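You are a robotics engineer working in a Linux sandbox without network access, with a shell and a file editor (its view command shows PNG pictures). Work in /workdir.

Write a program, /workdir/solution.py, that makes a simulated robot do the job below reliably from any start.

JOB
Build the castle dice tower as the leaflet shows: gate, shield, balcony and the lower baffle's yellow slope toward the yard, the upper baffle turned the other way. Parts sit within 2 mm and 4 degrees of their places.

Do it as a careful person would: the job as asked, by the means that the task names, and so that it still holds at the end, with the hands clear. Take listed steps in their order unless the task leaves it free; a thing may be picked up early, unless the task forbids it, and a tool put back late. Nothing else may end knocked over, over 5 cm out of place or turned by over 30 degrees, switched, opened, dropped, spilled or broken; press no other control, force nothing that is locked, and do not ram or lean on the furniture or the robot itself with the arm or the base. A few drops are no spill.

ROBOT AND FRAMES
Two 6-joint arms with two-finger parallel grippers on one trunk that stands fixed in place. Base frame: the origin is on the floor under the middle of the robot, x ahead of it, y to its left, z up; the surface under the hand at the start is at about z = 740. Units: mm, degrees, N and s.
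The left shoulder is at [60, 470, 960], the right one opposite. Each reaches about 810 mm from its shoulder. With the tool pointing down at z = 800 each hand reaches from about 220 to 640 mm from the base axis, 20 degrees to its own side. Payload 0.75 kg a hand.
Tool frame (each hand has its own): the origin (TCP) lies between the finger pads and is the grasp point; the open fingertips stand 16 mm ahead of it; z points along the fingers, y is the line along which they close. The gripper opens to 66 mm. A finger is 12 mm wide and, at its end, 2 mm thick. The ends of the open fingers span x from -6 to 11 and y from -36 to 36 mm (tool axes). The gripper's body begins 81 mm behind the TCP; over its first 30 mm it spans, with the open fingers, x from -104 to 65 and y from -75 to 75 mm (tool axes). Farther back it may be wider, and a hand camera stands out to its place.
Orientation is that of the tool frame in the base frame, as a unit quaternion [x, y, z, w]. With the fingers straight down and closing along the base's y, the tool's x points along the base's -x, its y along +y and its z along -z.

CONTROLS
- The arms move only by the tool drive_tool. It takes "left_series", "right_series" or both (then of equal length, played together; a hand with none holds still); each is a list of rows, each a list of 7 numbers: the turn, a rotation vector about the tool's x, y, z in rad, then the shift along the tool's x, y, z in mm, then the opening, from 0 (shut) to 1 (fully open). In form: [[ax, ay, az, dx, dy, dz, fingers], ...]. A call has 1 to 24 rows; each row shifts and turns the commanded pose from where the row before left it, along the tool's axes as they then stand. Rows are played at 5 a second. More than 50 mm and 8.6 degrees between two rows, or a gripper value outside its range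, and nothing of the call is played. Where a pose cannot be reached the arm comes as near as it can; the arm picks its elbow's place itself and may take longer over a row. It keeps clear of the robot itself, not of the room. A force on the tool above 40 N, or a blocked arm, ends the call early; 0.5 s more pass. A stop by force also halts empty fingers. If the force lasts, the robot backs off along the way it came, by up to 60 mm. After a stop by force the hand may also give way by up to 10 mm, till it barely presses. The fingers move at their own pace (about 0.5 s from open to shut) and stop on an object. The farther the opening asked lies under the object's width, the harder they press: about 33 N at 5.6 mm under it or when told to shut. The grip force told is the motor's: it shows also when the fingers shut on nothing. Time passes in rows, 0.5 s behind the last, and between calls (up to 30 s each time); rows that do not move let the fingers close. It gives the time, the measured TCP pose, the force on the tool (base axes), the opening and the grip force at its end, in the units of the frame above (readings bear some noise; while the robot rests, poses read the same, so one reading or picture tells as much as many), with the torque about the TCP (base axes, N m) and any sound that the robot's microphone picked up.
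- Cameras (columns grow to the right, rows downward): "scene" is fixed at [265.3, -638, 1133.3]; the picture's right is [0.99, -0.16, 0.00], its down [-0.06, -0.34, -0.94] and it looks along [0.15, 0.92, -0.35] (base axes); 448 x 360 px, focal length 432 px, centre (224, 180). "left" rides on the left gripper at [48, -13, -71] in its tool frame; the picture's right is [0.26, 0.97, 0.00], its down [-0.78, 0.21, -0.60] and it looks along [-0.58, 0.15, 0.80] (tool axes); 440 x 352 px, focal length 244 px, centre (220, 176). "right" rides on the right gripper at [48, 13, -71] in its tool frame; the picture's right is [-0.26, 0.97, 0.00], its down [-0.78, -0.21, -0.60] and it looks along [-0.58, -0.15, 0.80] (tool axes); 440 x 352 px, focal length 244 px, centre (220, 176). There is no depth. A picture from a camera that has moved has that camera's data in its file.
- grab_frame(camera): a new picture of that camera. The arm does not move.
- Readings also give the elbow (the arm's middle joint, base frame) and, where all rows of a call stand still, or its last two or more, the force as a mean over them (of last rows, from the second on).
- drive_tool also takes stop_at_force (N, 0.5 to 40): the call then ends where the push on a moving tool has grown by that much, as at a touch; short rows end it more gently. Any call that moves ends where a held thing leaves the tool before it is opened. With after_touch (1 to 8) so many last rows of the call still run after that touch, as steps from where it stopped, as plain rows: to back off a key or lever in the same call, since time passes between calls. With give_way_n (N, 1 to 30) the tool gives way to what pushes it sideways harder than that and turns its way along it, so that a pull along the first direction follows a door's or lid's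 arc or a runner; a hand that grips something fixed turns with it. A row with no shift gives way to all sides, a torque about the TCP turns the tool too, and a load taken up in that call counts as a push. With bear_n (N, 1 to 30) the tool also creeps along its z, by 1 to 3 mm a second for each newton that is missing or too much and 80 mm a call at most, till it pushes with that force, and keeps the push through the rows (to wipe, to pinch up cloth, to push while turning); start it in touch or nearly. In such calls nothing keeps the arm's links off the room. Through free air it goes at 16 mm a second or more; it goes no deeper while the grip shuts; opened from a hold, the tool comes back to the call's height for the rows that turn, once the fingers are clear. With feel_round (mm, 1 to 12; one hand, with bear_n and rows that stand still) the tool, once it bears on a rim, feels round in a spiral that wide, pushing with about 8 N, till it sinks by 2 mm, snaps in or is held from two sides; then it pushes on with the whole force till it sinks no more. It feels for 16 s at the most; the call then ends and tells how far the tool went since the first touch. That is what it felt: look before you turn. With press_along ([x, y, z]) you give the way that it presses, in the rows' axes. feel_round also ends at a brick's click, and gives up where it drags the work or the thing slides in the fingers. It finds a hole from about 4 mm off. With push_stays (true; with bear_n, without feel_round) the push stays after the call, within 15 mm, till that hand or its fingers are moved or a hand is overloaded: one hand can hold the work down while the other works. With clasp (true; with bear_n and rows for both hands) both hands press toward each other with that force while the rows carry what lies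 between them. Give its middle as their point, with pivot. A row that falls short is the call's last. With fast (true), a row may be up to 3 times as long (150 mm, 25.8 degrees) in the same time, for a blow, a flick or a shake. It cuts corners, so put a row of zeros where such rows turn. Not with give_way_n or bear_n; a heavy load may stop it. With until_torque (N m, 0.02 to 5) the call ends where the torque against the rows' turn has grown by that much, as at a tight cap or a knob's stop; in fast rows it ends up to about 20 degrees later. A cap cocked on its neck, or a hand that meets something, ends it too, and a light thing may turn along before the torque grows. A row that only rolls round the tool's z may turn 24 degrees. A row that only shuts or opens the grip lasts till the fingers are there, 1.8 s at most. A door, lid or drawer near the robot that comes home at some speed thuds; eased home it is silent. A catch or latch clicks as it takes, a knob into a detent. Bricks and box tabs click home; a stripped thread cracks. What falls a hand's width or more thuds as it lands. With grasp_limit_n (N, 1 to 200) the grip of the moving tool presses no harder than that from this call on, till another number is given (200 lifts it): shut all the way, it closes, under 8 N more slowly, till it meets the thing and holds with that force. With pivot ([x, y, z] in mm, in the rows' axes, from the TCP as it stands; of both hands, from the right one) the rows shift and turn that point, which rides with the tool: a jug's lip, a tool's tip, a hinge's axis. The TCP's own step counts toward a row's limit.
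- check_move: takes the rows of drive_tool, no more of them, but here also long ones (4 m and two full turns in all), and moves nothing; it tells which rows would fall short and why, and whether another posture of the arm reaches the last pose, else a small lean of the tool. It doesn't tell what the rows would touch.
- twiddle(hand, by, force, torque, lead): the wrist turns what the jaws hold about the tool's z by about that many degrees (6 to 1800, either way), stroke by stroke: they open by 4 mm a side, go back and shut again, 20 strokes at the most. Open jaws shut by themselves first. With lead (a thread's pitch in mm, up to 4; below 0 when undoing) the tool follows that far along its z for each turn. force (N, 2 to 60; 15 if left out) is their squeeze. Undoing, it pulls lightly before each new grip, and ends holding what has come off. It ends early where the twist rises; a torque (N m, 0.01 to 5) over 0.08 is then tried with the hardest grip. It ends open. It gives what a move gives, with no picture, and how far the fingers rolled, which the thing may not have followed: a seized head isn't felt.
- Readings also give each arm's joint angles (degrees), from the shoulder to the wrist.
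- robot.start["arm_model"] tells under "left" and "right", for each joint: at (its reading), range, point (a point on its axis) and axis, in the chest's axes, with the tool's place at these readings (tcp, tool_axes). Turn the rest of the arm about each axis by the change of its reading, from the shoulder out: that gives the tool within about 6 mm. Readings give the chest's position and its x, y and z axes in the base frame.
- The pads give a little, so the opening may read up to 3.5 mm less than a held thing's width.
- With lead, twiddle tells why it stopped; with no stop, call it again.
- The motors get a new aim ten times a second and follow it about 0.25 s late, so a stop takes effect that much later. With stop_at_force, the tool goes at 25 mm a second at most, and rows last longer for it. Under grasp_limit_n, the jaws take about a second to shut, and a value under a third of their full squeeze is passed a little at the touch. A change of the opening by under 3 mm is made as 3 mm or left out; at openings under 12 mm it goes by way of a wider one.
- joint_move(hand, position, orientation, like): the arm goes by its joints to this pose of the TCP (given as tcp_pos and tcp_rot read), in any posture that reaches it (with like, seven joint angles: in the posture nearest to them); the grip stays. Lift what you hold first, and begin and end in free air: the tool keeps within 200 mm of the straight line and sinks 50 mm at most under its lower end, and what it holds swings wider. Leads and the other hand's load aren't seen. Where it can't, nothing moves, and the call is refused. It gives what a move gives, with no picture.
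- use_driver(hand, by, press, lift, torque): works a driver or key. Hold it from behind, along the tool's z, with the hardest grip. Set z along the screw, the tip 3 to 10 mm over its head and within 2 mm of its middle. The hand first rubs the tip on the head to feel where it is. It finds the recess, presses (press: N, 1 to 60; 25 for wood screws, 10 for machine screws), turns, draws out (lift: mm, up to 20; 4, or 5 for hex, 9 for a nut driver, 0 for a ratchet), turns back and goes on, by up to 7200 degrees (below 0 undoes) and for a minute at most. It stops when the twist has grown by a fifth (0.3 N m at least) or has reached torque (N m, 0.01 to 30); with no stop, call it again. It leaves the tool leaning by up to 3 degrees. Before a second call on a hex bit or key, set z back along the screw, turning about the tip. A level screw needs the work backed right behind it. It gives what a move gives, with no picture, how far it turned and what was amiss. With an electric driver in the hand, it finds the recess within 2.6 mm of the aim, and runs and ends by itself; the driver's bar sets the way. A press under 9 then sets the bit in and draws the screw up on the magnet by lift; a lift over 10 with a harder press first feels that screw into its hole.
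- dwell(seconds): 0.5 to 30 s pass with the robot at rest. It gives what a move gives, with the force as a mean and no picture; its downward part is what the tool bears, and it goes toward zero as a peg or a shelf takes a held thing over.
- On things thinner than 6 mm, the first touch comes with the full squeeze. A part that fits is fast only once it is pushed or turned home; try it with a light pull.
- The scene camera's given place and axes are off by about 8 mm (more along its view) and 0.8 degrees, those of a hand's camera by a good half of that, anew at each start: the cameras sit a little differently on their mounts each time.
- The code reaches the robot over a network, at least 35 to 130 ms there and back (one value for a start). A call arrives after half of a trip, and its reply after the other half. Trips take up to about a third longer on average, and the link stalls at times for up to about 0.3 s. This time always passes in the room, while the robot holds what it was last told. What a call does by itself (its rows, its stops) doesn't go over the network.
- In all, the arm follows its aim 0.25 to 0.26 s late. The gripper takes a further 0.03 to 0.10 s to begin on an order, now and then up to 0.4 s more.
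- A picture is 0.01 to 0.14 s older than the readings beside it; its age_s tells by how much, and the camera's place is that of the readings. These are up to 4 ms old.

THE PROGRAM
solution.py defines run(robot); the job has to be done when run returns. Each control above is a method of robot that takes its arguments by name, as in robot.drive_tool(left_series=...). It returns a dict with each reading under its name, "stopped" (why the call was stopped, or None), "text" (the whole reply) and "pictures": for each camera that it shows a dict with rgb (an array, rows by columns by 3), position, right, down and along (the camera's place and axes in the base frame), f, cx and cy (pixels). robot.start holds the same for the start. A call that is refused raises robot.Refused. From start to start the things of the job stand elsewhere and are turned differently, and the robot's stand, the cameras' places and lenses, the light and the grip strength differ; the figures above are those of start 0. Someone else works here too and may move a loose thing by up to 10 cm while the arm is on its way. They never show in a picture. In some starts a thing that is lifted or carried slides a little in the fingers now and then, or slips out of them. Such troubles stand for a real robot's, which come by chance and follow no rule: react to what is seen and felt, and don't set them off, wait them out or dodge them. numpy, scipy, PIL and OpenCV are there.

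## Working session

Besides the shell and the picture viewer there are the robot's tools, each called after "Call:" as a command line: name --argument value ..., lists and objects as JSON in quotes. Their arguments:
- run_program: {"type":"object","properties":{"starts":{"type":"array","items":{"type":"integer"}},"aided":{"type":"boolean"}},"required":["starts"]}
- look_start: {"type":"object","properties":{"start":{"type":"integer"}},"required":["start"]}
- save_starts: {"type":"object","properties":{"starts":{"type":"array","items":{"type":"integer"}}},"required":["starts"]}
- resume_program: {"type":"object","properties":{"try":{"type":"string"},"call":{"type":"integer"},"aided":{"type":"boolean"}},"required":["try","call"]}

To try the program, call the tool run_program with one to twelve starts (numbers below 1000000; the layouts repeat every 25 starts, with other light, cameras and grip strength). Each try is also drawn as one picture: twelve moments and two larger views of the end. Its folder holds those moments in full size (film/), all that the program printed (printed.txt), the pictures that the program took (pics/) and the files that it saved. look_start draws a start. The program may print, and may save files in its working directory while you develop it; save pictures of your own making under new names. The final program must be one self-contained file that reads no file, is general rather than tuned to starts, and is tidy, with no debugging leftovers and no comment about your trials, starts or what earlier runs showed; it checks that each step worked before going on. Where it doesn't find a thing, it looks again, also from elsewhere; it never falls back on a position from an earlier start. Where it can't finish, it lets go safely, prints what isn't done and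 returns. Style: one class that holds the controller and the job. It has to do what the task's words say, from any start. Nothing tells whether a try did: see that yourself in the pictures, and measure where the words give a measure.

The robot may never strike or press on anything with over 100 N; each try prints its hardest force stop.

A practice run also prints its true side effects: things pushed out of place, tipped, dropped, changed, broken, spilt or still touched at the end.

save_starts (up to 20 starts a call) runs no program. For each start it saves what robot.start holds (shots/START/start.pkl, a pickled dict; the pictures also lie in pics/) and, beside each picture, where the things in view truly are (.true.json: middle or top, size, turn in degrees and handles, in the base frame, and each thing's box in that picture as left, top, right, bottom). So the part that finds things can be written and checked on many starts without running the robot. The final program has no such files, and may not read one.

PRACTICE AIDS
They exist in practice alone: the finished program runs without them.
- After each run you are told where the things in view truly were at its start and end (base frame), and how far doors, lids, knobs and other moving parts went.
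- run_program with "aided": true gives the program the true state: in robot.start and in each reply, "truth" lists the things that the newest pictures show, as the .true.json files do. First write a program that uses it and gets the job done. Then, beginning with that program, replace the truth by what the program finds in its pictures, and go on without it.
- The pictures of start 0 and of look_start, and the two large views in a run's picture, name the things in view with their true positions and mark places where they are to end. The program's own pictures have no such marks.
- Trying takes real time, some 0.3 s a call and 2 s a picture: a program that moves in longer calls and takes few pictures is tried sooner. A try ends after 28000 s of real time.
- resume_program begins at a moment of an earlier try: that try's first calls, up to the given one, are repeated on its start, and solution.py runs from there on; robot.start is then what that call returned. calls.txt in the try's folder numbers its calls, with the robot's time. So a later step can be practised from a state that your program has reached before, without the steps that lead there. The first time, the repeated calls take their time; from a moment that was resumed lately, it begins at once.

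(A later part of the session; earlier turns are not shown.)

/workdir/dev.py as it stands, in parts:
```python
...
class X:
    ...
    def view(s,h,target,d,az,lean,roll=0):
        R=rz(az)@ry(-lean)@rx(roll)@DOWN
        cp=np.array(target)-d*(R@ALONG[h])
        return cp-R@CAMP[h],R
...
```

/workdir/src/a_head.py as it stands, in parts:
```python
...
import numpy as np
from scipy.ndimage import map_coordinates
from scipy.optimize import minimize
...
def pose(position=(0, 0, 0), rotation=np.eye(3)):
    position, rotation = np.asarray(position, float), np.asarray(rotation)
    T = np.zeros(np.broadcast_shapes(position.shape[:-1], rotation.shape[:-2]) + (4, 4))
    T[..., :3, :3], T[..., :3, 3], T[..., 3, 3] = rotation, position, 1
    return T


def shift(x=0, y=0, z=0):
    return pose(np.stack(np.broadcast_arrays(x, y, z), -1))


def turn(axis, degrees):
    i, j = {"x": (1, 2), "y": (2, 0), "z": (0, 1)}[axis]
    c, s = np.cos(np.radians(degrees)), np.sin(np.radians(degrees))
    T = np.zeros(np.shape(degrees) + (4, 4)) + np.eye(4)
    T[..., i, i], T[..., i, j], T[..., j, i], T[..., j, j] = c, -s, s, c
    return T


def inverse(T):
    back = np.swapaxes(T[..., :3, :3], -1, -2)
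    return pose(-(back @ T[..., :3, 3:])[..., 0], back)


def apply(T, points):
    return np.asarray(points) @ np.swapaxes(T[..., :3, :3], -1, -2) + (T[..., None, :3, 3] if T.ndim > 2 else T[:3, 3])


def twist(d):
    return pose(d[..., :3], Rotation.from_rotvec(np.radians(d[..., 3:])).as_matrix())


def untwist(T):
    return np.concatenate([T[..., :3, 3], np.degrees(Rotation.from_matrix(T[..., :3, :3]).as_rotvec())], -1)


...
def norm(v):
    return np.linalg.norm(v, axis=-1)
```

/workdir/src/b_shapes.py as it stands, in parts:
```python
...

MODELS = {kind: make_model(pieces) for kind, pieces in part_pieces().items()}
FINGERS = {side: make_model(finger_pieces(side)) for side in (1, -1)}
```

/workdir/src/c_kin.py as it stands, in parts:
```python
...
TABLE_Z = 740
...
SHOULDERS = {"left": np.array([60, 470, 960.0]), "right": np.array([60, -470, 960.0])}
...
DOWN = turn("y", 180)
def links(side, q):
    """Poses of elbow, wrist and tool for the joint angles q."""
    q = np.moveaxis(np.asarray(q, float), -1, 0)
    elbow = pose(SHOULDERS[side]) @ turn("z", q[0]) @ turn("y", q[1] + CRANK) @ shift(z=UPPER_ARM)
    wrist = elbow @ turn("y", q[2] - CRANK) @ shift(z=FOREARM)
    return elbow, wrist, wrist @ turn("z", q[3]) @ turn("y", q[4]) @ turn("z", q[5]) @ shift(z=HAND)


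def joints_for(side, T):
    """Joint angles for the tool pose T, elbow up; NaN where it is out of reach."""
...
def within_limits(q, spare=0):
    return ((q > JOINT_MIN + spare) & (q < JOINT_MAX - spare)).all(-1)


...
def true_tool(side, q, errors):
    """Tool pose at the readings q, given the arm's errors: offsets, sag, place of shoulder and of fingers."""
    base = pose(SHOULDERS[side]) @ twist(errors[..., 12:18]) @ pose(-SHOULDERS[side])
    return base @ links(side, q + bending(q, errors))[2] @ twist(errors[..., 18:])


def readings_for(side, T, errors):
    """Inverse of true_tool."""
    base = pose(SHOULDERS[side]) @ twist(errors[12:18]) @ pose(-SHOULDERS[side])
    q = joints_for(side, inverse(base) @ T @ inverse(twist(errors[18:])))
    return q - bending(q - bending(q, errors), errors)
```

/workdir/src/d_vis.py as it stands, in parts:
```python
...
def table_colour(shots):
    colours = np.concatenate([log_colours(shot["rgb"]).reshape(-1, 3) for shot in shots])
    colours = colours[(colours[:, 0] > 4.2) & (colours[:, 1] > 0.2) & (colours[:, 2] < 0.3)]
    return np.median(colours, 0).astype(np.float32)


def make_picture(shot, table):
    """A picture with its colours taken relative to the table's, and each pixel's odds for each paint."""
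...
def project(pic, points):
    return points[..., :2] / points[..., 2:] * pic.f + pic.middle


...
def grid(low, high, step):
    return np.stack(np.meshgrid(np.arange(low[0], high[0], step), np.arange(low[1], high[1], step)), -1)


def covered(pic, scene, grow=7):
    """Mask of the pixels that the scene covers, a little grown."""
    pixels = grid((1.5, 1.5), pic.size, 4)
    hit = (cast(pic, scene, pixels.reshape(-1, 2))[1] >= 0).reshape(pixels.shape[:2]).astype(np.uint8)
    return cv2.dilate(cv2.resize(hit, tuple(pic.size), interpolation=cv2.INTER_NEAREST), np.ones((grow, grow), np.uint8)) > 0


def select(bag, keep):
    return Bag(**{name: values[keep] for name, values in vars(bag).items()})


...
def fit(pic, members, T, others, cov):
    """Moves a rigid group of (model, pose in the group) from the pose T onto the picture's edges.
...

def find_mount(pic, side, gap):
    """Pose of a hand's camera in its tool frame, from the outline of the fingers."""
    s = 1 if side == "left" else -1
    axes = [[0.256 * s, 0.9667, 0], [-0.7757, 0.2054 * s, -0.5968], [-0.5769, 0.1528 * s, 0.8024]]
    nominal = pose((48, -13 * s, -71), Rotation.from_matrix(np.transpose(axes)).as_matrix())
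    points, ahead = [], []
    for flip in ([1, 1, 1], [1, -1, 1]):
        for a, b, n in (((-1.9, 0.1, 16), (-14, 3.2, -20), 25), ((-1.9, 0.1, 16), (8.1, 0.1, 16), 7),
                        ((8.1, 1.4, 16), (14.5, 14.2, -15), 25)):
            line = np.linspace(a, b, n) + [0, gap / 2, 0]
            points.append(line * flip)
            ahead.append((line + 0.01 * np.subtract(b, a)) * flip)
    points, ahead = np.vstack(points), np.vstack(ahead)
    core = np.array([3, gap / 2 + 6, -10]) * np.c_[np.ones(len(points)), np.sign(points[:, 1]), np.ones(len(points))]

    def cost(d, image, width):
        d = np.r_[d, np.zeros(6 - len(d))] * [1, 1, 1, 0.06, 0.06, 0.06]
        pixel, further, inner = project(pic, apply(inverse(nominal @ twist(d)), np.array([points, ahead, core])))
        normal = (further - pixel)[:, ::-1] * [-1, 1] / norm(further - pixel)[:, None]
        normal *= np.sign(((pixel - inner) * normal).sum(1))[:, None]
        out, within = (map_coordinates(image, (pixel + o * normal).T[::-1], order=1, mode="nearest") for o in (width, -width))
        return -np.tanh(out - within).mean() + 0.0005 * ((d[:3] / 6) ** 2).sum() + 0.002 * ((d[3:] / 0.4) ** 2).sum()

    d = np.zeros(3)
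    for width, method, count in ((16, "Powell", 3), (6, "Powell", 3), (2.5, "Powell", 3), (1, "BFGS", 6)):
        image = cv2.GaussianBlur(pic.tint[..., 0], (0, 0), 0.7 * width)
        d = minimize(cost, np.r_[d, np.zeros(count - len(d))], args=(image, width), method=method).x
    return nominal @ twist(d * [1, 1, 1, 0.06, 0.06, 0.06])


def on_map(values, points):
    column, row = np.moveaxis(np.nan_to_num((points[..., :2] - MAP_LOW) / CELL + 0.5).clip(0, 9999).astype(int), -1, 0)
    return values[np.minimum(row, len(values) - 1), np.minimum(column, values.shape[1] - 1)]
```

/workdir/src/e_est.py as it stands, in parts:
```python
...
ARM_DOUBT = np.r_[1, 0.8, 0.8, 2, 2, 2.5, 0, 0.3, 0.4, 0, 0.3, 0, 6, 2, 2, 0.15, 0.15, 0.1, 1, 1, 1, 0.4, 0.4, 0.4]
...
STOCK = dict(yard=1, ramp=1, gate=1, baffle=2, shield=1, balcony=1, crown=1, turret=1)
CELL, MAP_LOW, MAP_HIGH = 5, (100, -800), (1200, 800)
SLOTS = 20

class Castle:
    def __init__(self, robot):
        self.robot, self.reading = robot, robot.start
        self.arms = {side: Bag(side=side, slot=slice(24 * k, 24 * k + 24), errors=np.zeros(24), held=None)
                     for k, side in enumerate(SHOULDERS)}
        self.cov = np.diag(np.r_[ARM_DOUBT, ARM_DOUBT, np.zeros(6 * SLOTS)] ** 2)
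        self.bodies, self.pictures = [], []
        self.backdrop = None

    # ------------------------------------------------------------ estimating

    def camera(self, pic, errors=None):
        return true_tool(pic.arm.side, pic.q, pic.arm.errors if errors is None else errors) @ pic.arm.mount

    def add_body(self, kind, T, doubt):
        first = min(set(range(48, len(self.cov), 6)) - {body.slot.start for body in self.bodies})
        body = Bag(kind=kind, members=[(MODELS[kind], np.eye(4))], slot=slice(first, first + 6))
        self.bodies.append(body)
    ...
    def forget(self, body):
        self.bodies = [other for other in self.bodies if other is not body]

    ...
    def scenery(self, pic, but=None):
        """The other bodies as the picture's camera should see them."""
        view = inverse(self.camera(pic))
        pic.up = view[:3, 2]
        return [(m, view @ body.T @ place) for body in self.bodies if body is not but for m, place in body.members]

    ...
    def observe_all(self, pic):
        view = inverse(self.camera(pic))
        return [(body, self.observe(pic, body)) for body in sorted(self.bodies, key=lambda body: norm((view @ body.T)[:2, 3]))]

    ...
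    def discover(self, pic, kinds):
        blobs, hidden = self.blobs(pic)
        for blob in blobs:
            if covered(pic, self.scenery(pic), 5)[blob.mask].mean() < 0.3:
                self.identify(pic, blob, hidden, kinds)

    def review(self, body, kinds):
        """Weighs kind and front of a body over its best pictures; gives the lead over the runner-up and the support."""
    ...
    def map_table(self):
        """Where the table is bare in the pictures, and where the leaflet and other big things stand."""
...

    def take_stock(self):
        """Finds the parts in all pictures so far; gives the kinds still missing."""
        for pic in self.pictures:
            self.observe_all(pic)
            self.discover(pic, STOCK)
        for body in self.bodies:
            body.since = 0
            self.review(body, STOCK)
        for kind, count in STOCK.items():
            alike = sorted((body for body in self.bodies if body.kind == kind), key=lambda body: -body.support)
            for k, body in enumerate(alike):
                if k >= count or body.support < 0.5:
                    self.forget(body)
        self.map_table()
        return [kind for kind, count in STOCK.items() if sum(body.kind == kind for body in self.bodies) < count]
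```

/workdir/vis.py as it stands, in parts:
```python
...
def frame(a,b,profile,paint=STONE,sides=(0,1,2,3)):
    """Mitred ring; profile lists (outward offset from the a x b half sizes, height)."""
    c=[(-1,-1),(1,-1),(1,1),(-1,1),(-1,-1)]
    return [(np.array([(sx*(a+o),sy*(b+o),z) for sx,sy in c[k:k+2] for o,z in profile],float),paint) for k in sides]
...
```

View /workdir/tmp/a.png

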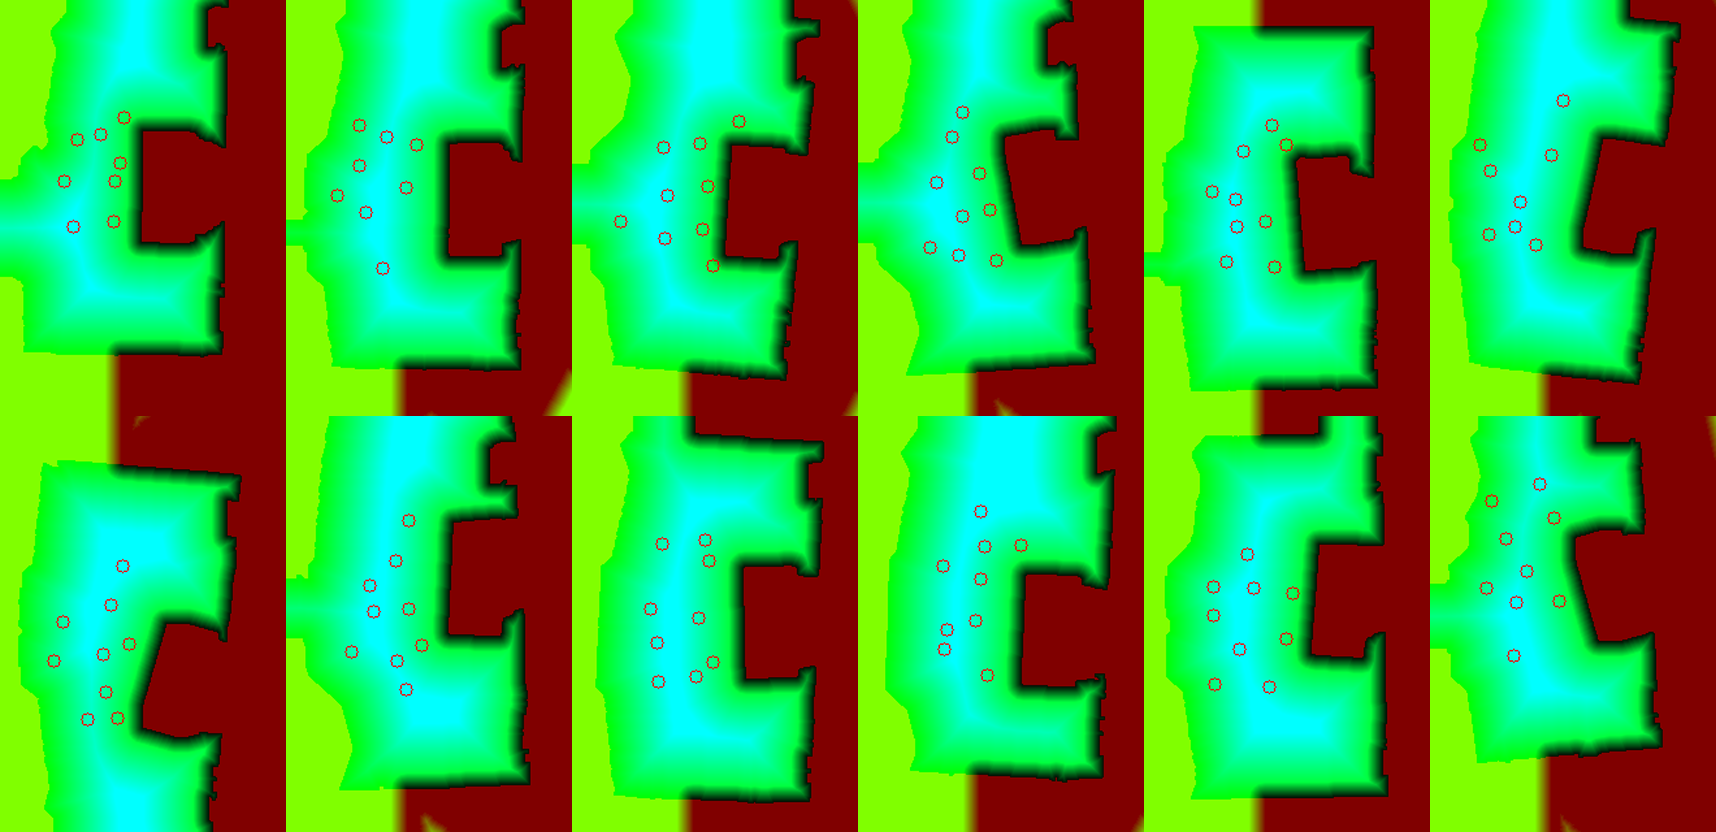

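```bash
cd /workdir/src; python - <<'E'
s=open('b_shapes.py').read()
s=s.replace('''MODELS = {kind''','''def distance_to(model, points):
    """Distance from points (in the model's frame) to the model; 0 inside it."""
    if not hasattr(model, "distances"):
        model.low = model.corners.min(0) - 15.5
        cells = np.stack(np.meshgrid(*map(np.arange, model.low, model.corners.max(0) + 16), indexing="ij"), -1)
        empty = np.ones(cells.shape[:3], bool)
        for corners, planes in zip(model.points, model.planes):
            box = tuple(map(slice, (corners.min(0) - model.low).astype(int), (corners.max(0) - model.low + 2).astype(int)))
            empty[box] &= (cells[box] @ planes[:, :3].T + planes[:, 3] > 0.01).any(-1)
        model.distances = np.maximum(distance_transform_edt(empty) - 0.5, 0)
    cell = points - model.low
    nearest = np.clip(np.rint(cell), 0, np.subtract(model.distances.shape, 1)).astype(int)
    return model.distances[tuple(np.moveaxis(nearest, -1, 0))] + 0.7 * np.maximum(norm(cell - nearest) - 0.9, 0)


def skin(model, spacing=16):
    """Points all over a model's hull."""
    corners = model.corners[ConvexHull(model.corners).vertices]
    points = np.vstack([corners, model.p, model.centre + model.half * np.mgrid[-1:1:5j, -1:1:7j, -1:-1:1j].reshape(3, -1).T])
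    points = points[np.argsort(-norm((points - model.centre) / model.half), kind="stable")]
    return points[np.unique(np.floor((points - model.centre) / spacing), axis=0, return_index=True)[1]]


MODELS = {kind''')
s=s.replace('''FINGERS = {side''','''SKINS = {kind: skin(model) for kind, model in MODELS.items()}
FINGERS = {side''')
open('b_shapes.py','w').write(s)
s=open('a_head.py').read()
s=s.replace('import map_coordinates','import distance_transform_edt, map_coordinates')
open('a_head.py','w').write(s)
s=open('d_vis.py').read()
a=s.index('    s = 1 if side == "left" else -1'); b=s.index('    points, ahead = [], []')
s=s[:a]+'    nominal = nominal_mount(side)\n'+s[b:]
s=s.replace('def find_mount(','''def nominal_mount(side):
    s = 1 if side == "left" else -1
    axes = [[0.256 * s, 0.9667, 0], [-0.7757, 0.2054 * s, -0.5968], [-0.5769, 0.1528 * s, 0.8024]]
    return pose((48, -13 * s, -71), Rotation.from_matrix(np.transpose(axes)).as_matrix())


def finger_scene(mount, gap):
    return [(model, inverse(mount) @ shift(y=side * gap / 2)) for side, model in FINGERS.items()]


def find_mount(''')
open('d_vis.py','w').write(s)
E
cat >> c_kin.py <<'E'
def hand_points(gap):
    """Balls (tool frame; x, y, z, radius) that cover the fingers, the camera and the gripper's body."""
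    balls = [(54, y, -80, 24) for y in (-13, 13)] + [(0, 0, z, 58) for z in (-140, -170, -200)]
    balls += [(x, y, -81, 9) for x in np.linspace(-104, 65, 10) for y in np.linspace(-75, 75, 9)]
    balls += [(x, y, -115, 9) for x in np.linspace(-104, 65, 5) for y in np.linspace(-75, 75, 5)]
    for z in (16, 12, 8, 4, 0, -5, -10, -16, -24, -34, -46, -62):
        s = (16 - max(z, -46)) / 56
        balls += [(x, side * (gap / 2 + y), z, 2.5 + 3 * s) for side in (1, -1)
                  for x in np.linspace(-2.5 - 18.7 * s, 8.5 + 11.5 * s, 3) for y in (4.8 * s, 2 + 23 * s)]
    return np.array(balls)


def make_grip(tip, yaw, lean, width, opening, skew=0):
    """A way to hold a part: the fingertips' middle in the part's frame and the tool's heading and lean."""
    place = shift(*tip) @ turn("z", yaw) @ DOWN @ turn("y", lean) @ shift(-3, 0, -16)
    approach = shift(*tip) @ turn("z", skew) @ shift(*np.negative(tip)) @ place
    return Bag(held=inverse(place), approach=approach, width=width, opening=opening,
               cost=abs(lean) / 10 + abs(skew) / 5 + 2 * (width < 10))


ACROSS = dict(gate=(0, 22, 54), baffle=(0, 5, 54), shield=(0, 12, 54), balcony=(0, 12, 54), crown=(0, 9, 58),
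              ramp=(15, 9, 43), turret=(0, 9, 20))
PINCH = dict(gate=[(-30.5, 35), (30.5, 31)], baffle=[(30.5, 9)], shield=[(-30.5, 20), (30.5, 20)],
             balcony=[(-30.5, 20), (30.5, 20)], crown=[(-31.5, 10), (31.5, 10)])


def fitting_grips(kind):
    """Upright grips across a part, as used to put it on the tower."""
    y, z, width = ACROSS[kind]
    yaws = range(0, 360, 30) if kind == "turret" else (90, 270)
    return [make_grip((0, y, z), yaw, 0, width, min(66, width + 20)) for yaw in yaws]


def moving_grips(kind):
    """All grips for moving a part about the table, the plainest first."""
    grips = []
    for lean, skew in itertools.product((0, 15, -15, 25, -25, 33, -33, 40, -40, 46, -46), (0, 14, -14, 26, -26)):
        lowest = 4 + 6 * abs(np.sin(np.radians(lean)))
        if kind == "yard":
            grips += [make_grip((x, y, 14 + lowest), yaw, lean, 5, 24, skew) for x, y, yaws in
                      ((-43.7, -22, (90, 270)), (43.7, -22, (90, 270)), (0, -71.7, (0, 180))) for yaw in yaws]
            continue
        y, z, width = ACROSS[kind]
        if kind == "turret":
            grips += [make_grip((0, 0, 17 - 8 * np.cos(np.radians(2 * lean))), yaw, lean, width, 40)
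                      for yaw in range(0, 360, 15) if not skew]
        elif abs(skew) < (66 - width) * 1.3:
            grips += [make_grip((0, y + along, max(z, lowest)), yaw, lean, width, 66, skew)
                      for yaw in (90, 270) for along in ((0, -16, 16) if lean and kind != "ramp" else (0,))]
        grips += [make_grip((x, y, max(z, lowest)), yaw, lean, 5, 24, skew)
                  for y, z in PINCH.get(kind, ()) for yaw in (0, 180) for x in (0, -7, 7)]
    return sorted(grips, key=lambda grip: grip.cost)


E
python - <<'E'
s=open('e_est.py').read()
a=s.index('class Castle:'); b=s.index('    # ------------------------------------------------------------ estimating')
s=s[:a].rstrip('\n')+'''
# The leaflet's steps after the courtyard, each with its place in the courtyard's frame.
STEPS = [("ramp", shift(0, 32.2, 14)), ("gate", shift(0, 32.2, 14)), ("baffle", shift(0, 32.2, 54)),
         ("shield", shift(0, 32.2, 70)), ("baffle", shift(0, 32.2, 98) @ turn("z", 180)), ("balcony", shift(0, 32.2, 114)),
         ("crown", shift(0, 32.2, 142)), ("turret", shift(21, 59.2, 164.5))]
# Friction makes a joint trail its aim by about this much when it rises or falls, and move in jerks of about JERK.
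LAG = np.array([[-0.15, -0.45, -0.45, 0.1, -0.2, -0.35], [0.15, 1.6, 0.2, 0.5, 0.45, 0.1]])
JERK = np.array([0.07, 0.12, 0.1, 0.15, 0.17, 0.2])
BACK_OFF = 55


class Trouble(Exception):
    """A step didn't work; the scene has to be looked at again."""


class Castle:
    def __init__(self, robot):
        self.robot = robot
        self.arms = {side: Bag(side=side, slot=slice(24 * k, 24 * k + 24), errors=np.zeros(24), mount=nominal_mount(side),
                               lag=LAG.copy(), opening=66, held=None, table=None, parked=False)
                     for k, side in enumerate(SHOULDERS)}
        self.cov = np.diag(np.r_[ARM_DOUBT, ARM_DOUBT, np.zeros(6 * SLOTS)] ** 2)
        self.bodies, self.pictures = [], []
        self.backdrop = self.headroom = self.site = None
        self.read(robot.start)

'''+s[b:]
open('e_est.py','w').write(s)
E
cat > f_move.py <<'E'

    # ------------------------------------------------------------ moving

    def note(self, text):
        print(f"{self.clock:6.1f} s  {text}")

    def read(self, reply):
        self.clock = reply["clock"]
        for side, arm in self.arms.items():
            arm.reading = pose(reply[side + "_tcp_pos"], Rotation.from_quat(reply[side + "_tcp_rot"]).as_matrix())
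            arm.q, arm.gap = joints_for(side, arm.reading), reply[side + "_finger_gap"]
            arm.angles = reply[side + "_joint angles"]

    def tool(self, arm, q=None):
        return true_tool(arm.side, arm.q if q is None else q, arm.errors)

    def take_aim(self, arm):
        """Makes the arm's commanded pose known: the rows of drive_tool count from it."""
        arm.aim = arm.reading
        self.read(self.robot.joint_move(hand=arm.side, position=arm.aim[:3, 3].tolist(), like=list(arm.angles),
                                        orientation=Rotation.from_matrix(arm.aim[:3, :3]).as_quat().tolist()))

    def play(self, arm, aims):
        rows = []
        for aim in aims:
            step = untwist(inverse(arm.aim) @ aim)
            count = int(max(norm(step[:3]) / 48, norm(step[3:]) / 8.4)) + 1
            for between in [arm.aim @ twist(step * k / count) for k in range(1, count)] + [aim]:
                d, arm.aim = untwist(inverse(arm.aim) @ between), between
                rows.append([*np.radians(d[3:]).tolist(), *d[:3].tolist(), arm.opening / 66])
        arm.parked = False
        for first in range(0, len(rows), 24):
            reply = self.robot.drive_tool(**{arm.side + "_series": rows[first:first + 24]})
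            self.read(reply)
            if reply["stopped"]:
                arm.aim = None
            if arm.held and arm.gap < arm.held.gap - max(2, 0.2 * arm.held.gap):
                raise Trouble(f"the {arm.held.kind} slipped out of the {arm.side} hand")
            if reply["stopped"]:
                raise Trouble(f"the {arm.side} arm was stopped: {reply['stopped']}")

    def set_fingers(self, arm, opening):
        if opening != arm.opening:
            arm.opening = opening
            self.play(arm, [arm.aim] * 3)

    def follow(self, arm, path):
        """Takes the joints through these readings, one a row, aiming ahead by their friction."""
        path = np.where(np.abs(path - arm.q).max(0) > 0.5 * JERK, path, arm.q)
        lag, way, aims = arm.q - joints_for(arm.side, arm.aim), np.zeros(6), []
        for before, q in zip([arm.q, *path], path):
            way = np.where(np.abs(q - before) > 0.002, np.sign(q - before), way)
            aims.append(q - np.select([way > 0, way < 0], arm.lag, lag))
        self.play(arm, links(arm.side, aims)[2])
        arm.lag += 0.5 * np.array([way > 0, way < 0]) * np.clip(arm.q - path[-1], -0.6, 0.6)
        arm.lag = np.clip(arm.lag, LAG - 1.2, LAG + 1.2)

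    def glide(self, arm, T, step=9):
        """Moves the tool along a short straight line."""
        start = self.tool(arm)
        d = untwist(inverse(start) @ T)
        shares = np.linspace(0, 1, int(max(norm(d[:3]) / step, norm(d[3:]) / 4)) + 2)[1:, None]
        path = readings_for(arm.side, start @ twist(d * shares), arm.errors)
        if not within_limits(path, -3).all():
            raise Trouble(f"the {arm.side} arm can't follow a straight line here")
        self.follow(arm, path)

    def settle(self, arm, T, point, slack, tries):
        """Nudges single joints until the frame `point` of the tool is within the slack of its place at T."""
        for attempt in range(tries + 1):
            now = self.tool(arm) @ point
            motion = untwist(inverse(now) @ self.tool(arm, arm.q + 0.01 * np.eye(6)) @ point).T / 0.01
            error = untwist(inverse(now) @ T @ point)
            # Misses are counted across the shoulder's arc, along which the tool goes down.
            across = np.eye(6)
            across[:2, 2] = -motion[:2, 1] / motion[2, 1]
            motion, error = across @ motion / slack[:, None], across @ error / slack
            if norm(error) < 1 + 0.06 * attempt or attempt == tries:
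                return norm(error)
            options = []
            for used in map(np.array, itertools.product((False, True), repeat=6)):
                d = used * np.linalg.solve((motion * used).T @ (motion * used) + np.eye(6), (motion * used).T @ error)
                if used.any() and (np.abs(d) > 0.5 * JERK)[used].all():
                    options.append((norm(error - motion @ d) ** 2 + 0.5 * ((motion * JERK * used) ** 2).sum(), d))
            if not options:
                return norm(error)
            self.follow(arm, arm.q + min(options, key=lambda option: option[0])[1][None])

    # ------------------------------------------------------------ keeping clear

    def obstacles(self, *but):
        return [(m, body.T @ place) for body in self.bodies if not any(body is other for other in but) for m, place in body.members]

    def clearance(self, arm, q, gap, obstacles, held=None):
        """Least room round arm, hand and held part at each of the postures q."""
        balls = hand_points(gap)
        if held:
            balls = np.vstack([balls, np.c_[apply(held.T, SKINS[held.kind]), np.full(len(SKINS[held.kind]), 3)]])
        elbow, wrist, _ = links(arm.side, q)
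        forearm = np.linspace(wrist[:, :3, 3], elbow[:, :3, 3], 9, axis=1)
        points = np.concatenate([apply(self.tool(arm, q), balls[:, :3]), forearm], 1)
        radii = np.r_[balls[:, 3], np.full(9, 52)] + np.zeros(points.shape[:2])
        height = points[..., 2] - TABLE_Z
        room = height - radii
        if self.headroom is not None:
            leaning = points - np.clip(height - radii, 0, 270)[..., None] * [0.3, 0, 0]
            room = np.minimum(room, np.maximum(on_map(self.headroom, leaning), height - 275) - radii - 4)
        for model, T in obstacles:
            near = norm(points - apply(T, model.centre)) < norm(model.half) + radii + 20
            room[near] = np.minimum(room[near], distance_to(model, apply(inverse(T), points[near])) - radii[near])
        return room.min(1)

    def can_take(self, arm, poses, gap, obstacles, held=None):
        q = readings_for(arm.side, poses, arm.errors)
        return bool(within_limits(q, 4).all()) and self.clearance(arm, q, gap, obstacles, held).min() > 0

    def steps_between(self, arm, a, b):
        tools = links(arm.side, np.linspace(a, b, 5))[2]
        steps = untwist(inverse(tools[:-1]) @ tools[1:])
        return max(norm(steps[:, :3]).sum() / 32, norm(steps[:, 3:]).sum() / 6.5)

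    def route(self, arm, goal):
        """Postures to pass on a short clear way to the posture goal."""
        obstacles = self.obstacles()
        ends = np.array([arm.q, goal])
        tools = links(arm.side, ends)[2]
        inward = np.stack([-np.cos(np.radians(ends[:, 0])), -np.sin(np.radians(ends[:, 0])), [0, 0]], -1)
        nodes = [joints_for(arm.side, pose(inward * pull + [0, 0, rise]) @ tools)
                 for rise in (25, 50, 100, 160, 230) for pull in (0, 70, 170)]
        nodes += [joints_for(arm.side, self.over_table(arm, reach, ends[:, 0], z)) * [1, 1, 1, 1, 1, 0] + ends * [0, 0, 0, 0, 0, 1]
                  for reach, z in ((330, 900), (330, 1040), (480, 1030))]
        nodes = np.vstack(nodes)
        nodes = nodes[within_limits(nodes)]
        nodes = np.vstack([ends, nodes[self.clearance(arm, nodes, arm.gap, obstacles, arm.held) > 8]])
        room = np.minimum(self.clearance(arm, nodes, arm.gap, obstacles, arm.held) - 2, 10)
        places = links(arm.side, nodes)[2][:, :3, 3]
        lengths = norm(places[:, None] - places) + 1.5 * np.abs(nodes[:, None] - nodes).max(-1) + 50
        queue, done = [(0, 0, [0])], set()
        while queue:
            _, length, path = heapq.heappop(queue)
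            here = path[-1]
            if here in done:
                continue
            if here:
                a, b = nodes[path[-2]], nodes[here]
                count = int(3 * self.steps_between(arm, a, b)) + 2
                need = np.minimum(np.minimum(room[path[-2]] + 1.5 * np.arange(count), room[here] + 1.5 * np.arange(count)[::-1]), 10)
                if (self.clearance(arm, np.linspace(a, b, count), arm.gap, obstacles, arm.held) < need).any():
                    continue
            if here == 1:
                return nodes[path[1:]]
            done.add(here)
            for k in set(range(len(nodes))) - done:
                heapq.heappush(queue, (length + lengths[here, k] + lengths[k, 1] * (k != 1), length + lengths[here, k], path + [k]))
        raise Trouble(f"no clear way for the {arm.side} arm")

    def over_table(self, arm, reach, swing, z):
        """Tool pose pointing down, so far from the shoulder and in this direction."""
        return shift(*SHOULDERS[arm.side][:2], z) @ turn("z", swing) @ shift(x=reach) @ DOWN

    def travel(self, arm, T):
        for other in self.arms.values():
            if other is not arm:
                self.park(other)
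        self.go(arm, T)

    def go(self, arm, T):
        goal = readings_for(arm.side, T, arm.errors)
        if not within_limits(goal, -3):
            raise Trouble(f"out of the {arm.side} arm's reach")
        for q in self.route(arm, goal):
            self.follow(arm, np.linspace(arm.q, q, int(self.steps_between(arm, arm.q, q)) + 2)[1:])

    def park(self, arm):
        if not arm.parked:
            self.go(arm, self.over_table(arm, 300, -4 * np.sign(SHOULDERS[arm.side][1]), 960))
            arm.parked = True

    # ------------------------------------------------------------ looking

    def snap(self, arm):
        shot = self.robot.grab_frame(camera=arm.side)["pictures"][arm.side]
        return Bag(arm=arm, q=arm.q, gap=arm.gap, shot=shot)

    def develop(self, pic):
        vars(pic).update(vars(make_picture(pic.shot, pic.arm.table)))
        pic.up = inverse(self.camera(pic))[:3, 2]
        pic.hand = finger_scene(pic.arm.mount, pic.gap)
        if pic.arm.held:
            self.follow_held(pic)
            pic.hand.append((MODELS[pic.arm.held.kind], inverse(pic.arm.mount) @ pic.arm.held.T))
        pic.hand_mask = covered(pic, pic.hand)
        self.pictures.append(pic)
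        return pic

    def look(self, arm):
        return self.develop(self.snap(arm))

    def follow_held(self, pic):
        """Finds how the held part sits in the fingers; it may have slid along them."""
        arm, held = pic.arm, pic.arm.held
        members, T = [(MODELS[held.kind], np.eye(4))], inverse(arm.mount) @ held.T
        others, best = pic.hand + self.scenery(pic), None
        for doubt in ((0.7, 0.5, 0.7, 0.6, 1, 0.6), (3, 0.8, 3, 1, 4, 1), (7, 1, 7, 2, 10, 2)):
            spread = untwist(inverse(held.T) @ twist(np.diag(doubt)) @ held.T)
            found = fit(pic, members, T, others, spread.T @ spread)
            if found and (best is None or found.quality > best.quality + 0.03):
                best = found
        held.quality = best.quality if best else 0
        if held.quality > 0.25:
            held.T = arm.mount @ best.T

    def viewpoints(self, wanted, count):
        """Tool poses from which the cameras best see the wanted cells of the table (which they discount)."""
        cells = grid(MAP_LOW, MAP_HIGH, CELL)[::4, ::4]
        points = np.concatenate([cells, np.full(cells.shape[:2] + (1,), TABLE_Z + 15)], -1)
        options, obstacles = [], self.obstacles()
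        for arm in self.arms.values():
            shot = self.robot.start["pictures"][arm.side]
            lens = make_picture(shot, 0)
            blind = np.pad(covered(lens, finger_scene(arm.mount, 66)), 1, constant_values=True)
            free = cv2.distanceTransform((~blind).astype(np.uint8), cv2.DIST_L2, 3)
            for reach, swing, z in itertools.product((250, 310, 370, 430, 490), range(0, 73, 8), (940, 1000)):
                T = self.over_table(arm, reach, -swing * np.sign(SHOULDERS[arm.side][1]), z)
                if T[0, 3] > 205 and self.can_take(arm, np.array([T, shift(z=-20) @ T]), 66, obstacles):
                    local = apply(inverse(T @ arm.mount), points)
                    at = np.where(local[..., 2:] > 20, project(lens, local), -9).astype(np.float32)
                    border = cv2.remap(free, at[..., 0], at[..., 1], cv2.INTER_NEAREST) * norm(local) / lens.f
                    options.append((arm, T, np.clip((border - 25) / 25, 0, 1) * np.clip((480 - norm(local)) / 200, 0, 1)))
        chosen = []
        for _ in range(count):
            arm, T, sees = options.pop(int(np.argmax([(sees * wanted).sum() for _, _, sees in options])))
            wanted *= 1 - 0.85 * sees
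            chosen.append((arm, T))
        return sorted(chosen, key=lambda view: (view[0].side, -abs(view[1][1, 3])))

    def survey(self):
        """Looks over the table until all parts are found; the first pictures also calibrate the cameras."""
        x, y = np.moveaxis(grid(MAP_LOW, MAP_HIGH, CELL)[::4, ::4], -1, 0)
        wanted = ((x > 220) & (x < 780) & (np.abs(y) < 580)) * np.where(np.abs(y) < 420, 1, 0.5)
        for count in (14, 6, 6, 6):
            raw = []
            for arm, T in self.viewpoints(wanted, count):
                self.travel(arm, T)
                raw.append(self.snap(arm))
            for arm in self.arms.values():
                if arm.table is None:
                    shots = [pic.shot for pic in raw if pic.arm is arm] + [self.robot.start["pictures"][arm.side]]
                    arm.table = table_colour(shots)
                    brightest = dict(shots[0], rgb=np.max([shot["rgb"] for shot in shots], 0))
                    arm.mount = find_mount(make_picture(brightest, arm.table), arm.side, arm.gap)
            missing = self.take_stock([self.develop(pic) for pic in raw])
            if not missing:
                return
            self.note(f"still looking for: {', '.join(missing)}")
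E
python - <<'E'
s=open('e_est.py').read()
a=s.index('    def take_stock'); 
s=s[:a]+'''    def loose(self, kind=None):
        return [body for body in self.bodies if kind in (None, body.kind) and len(body.members) == 1]

    def take_stock(self, new):
        """Finds the parts in the pictures so far; gives the kinds still missing."""
        missing = list(STOCK)
        for pictures in (new, self.pictures):
            for pic in pictures:
                if pictures is new:
                    self.observe_all(pic)
                self.discover(pic, missing)
            for body in self.bodies:
                body.since = 0
                self.review(body, STOCK)
            for kind, count in STOCK.items():
                for k, body in enumerate(sorted(self.loose(kind), key=lambda body: -body.support)):
                    if k >= count or body.support < 0.5:
                        self.forget(body)
            self.map_table()
            missing = [kind for kind, count in STOCK.items() if len(self.loose(kind)) < count]
            if not missing:
                break
        return missing
'''
open('e_est.py','w').write(s)
E
```

```text
(no output)
```

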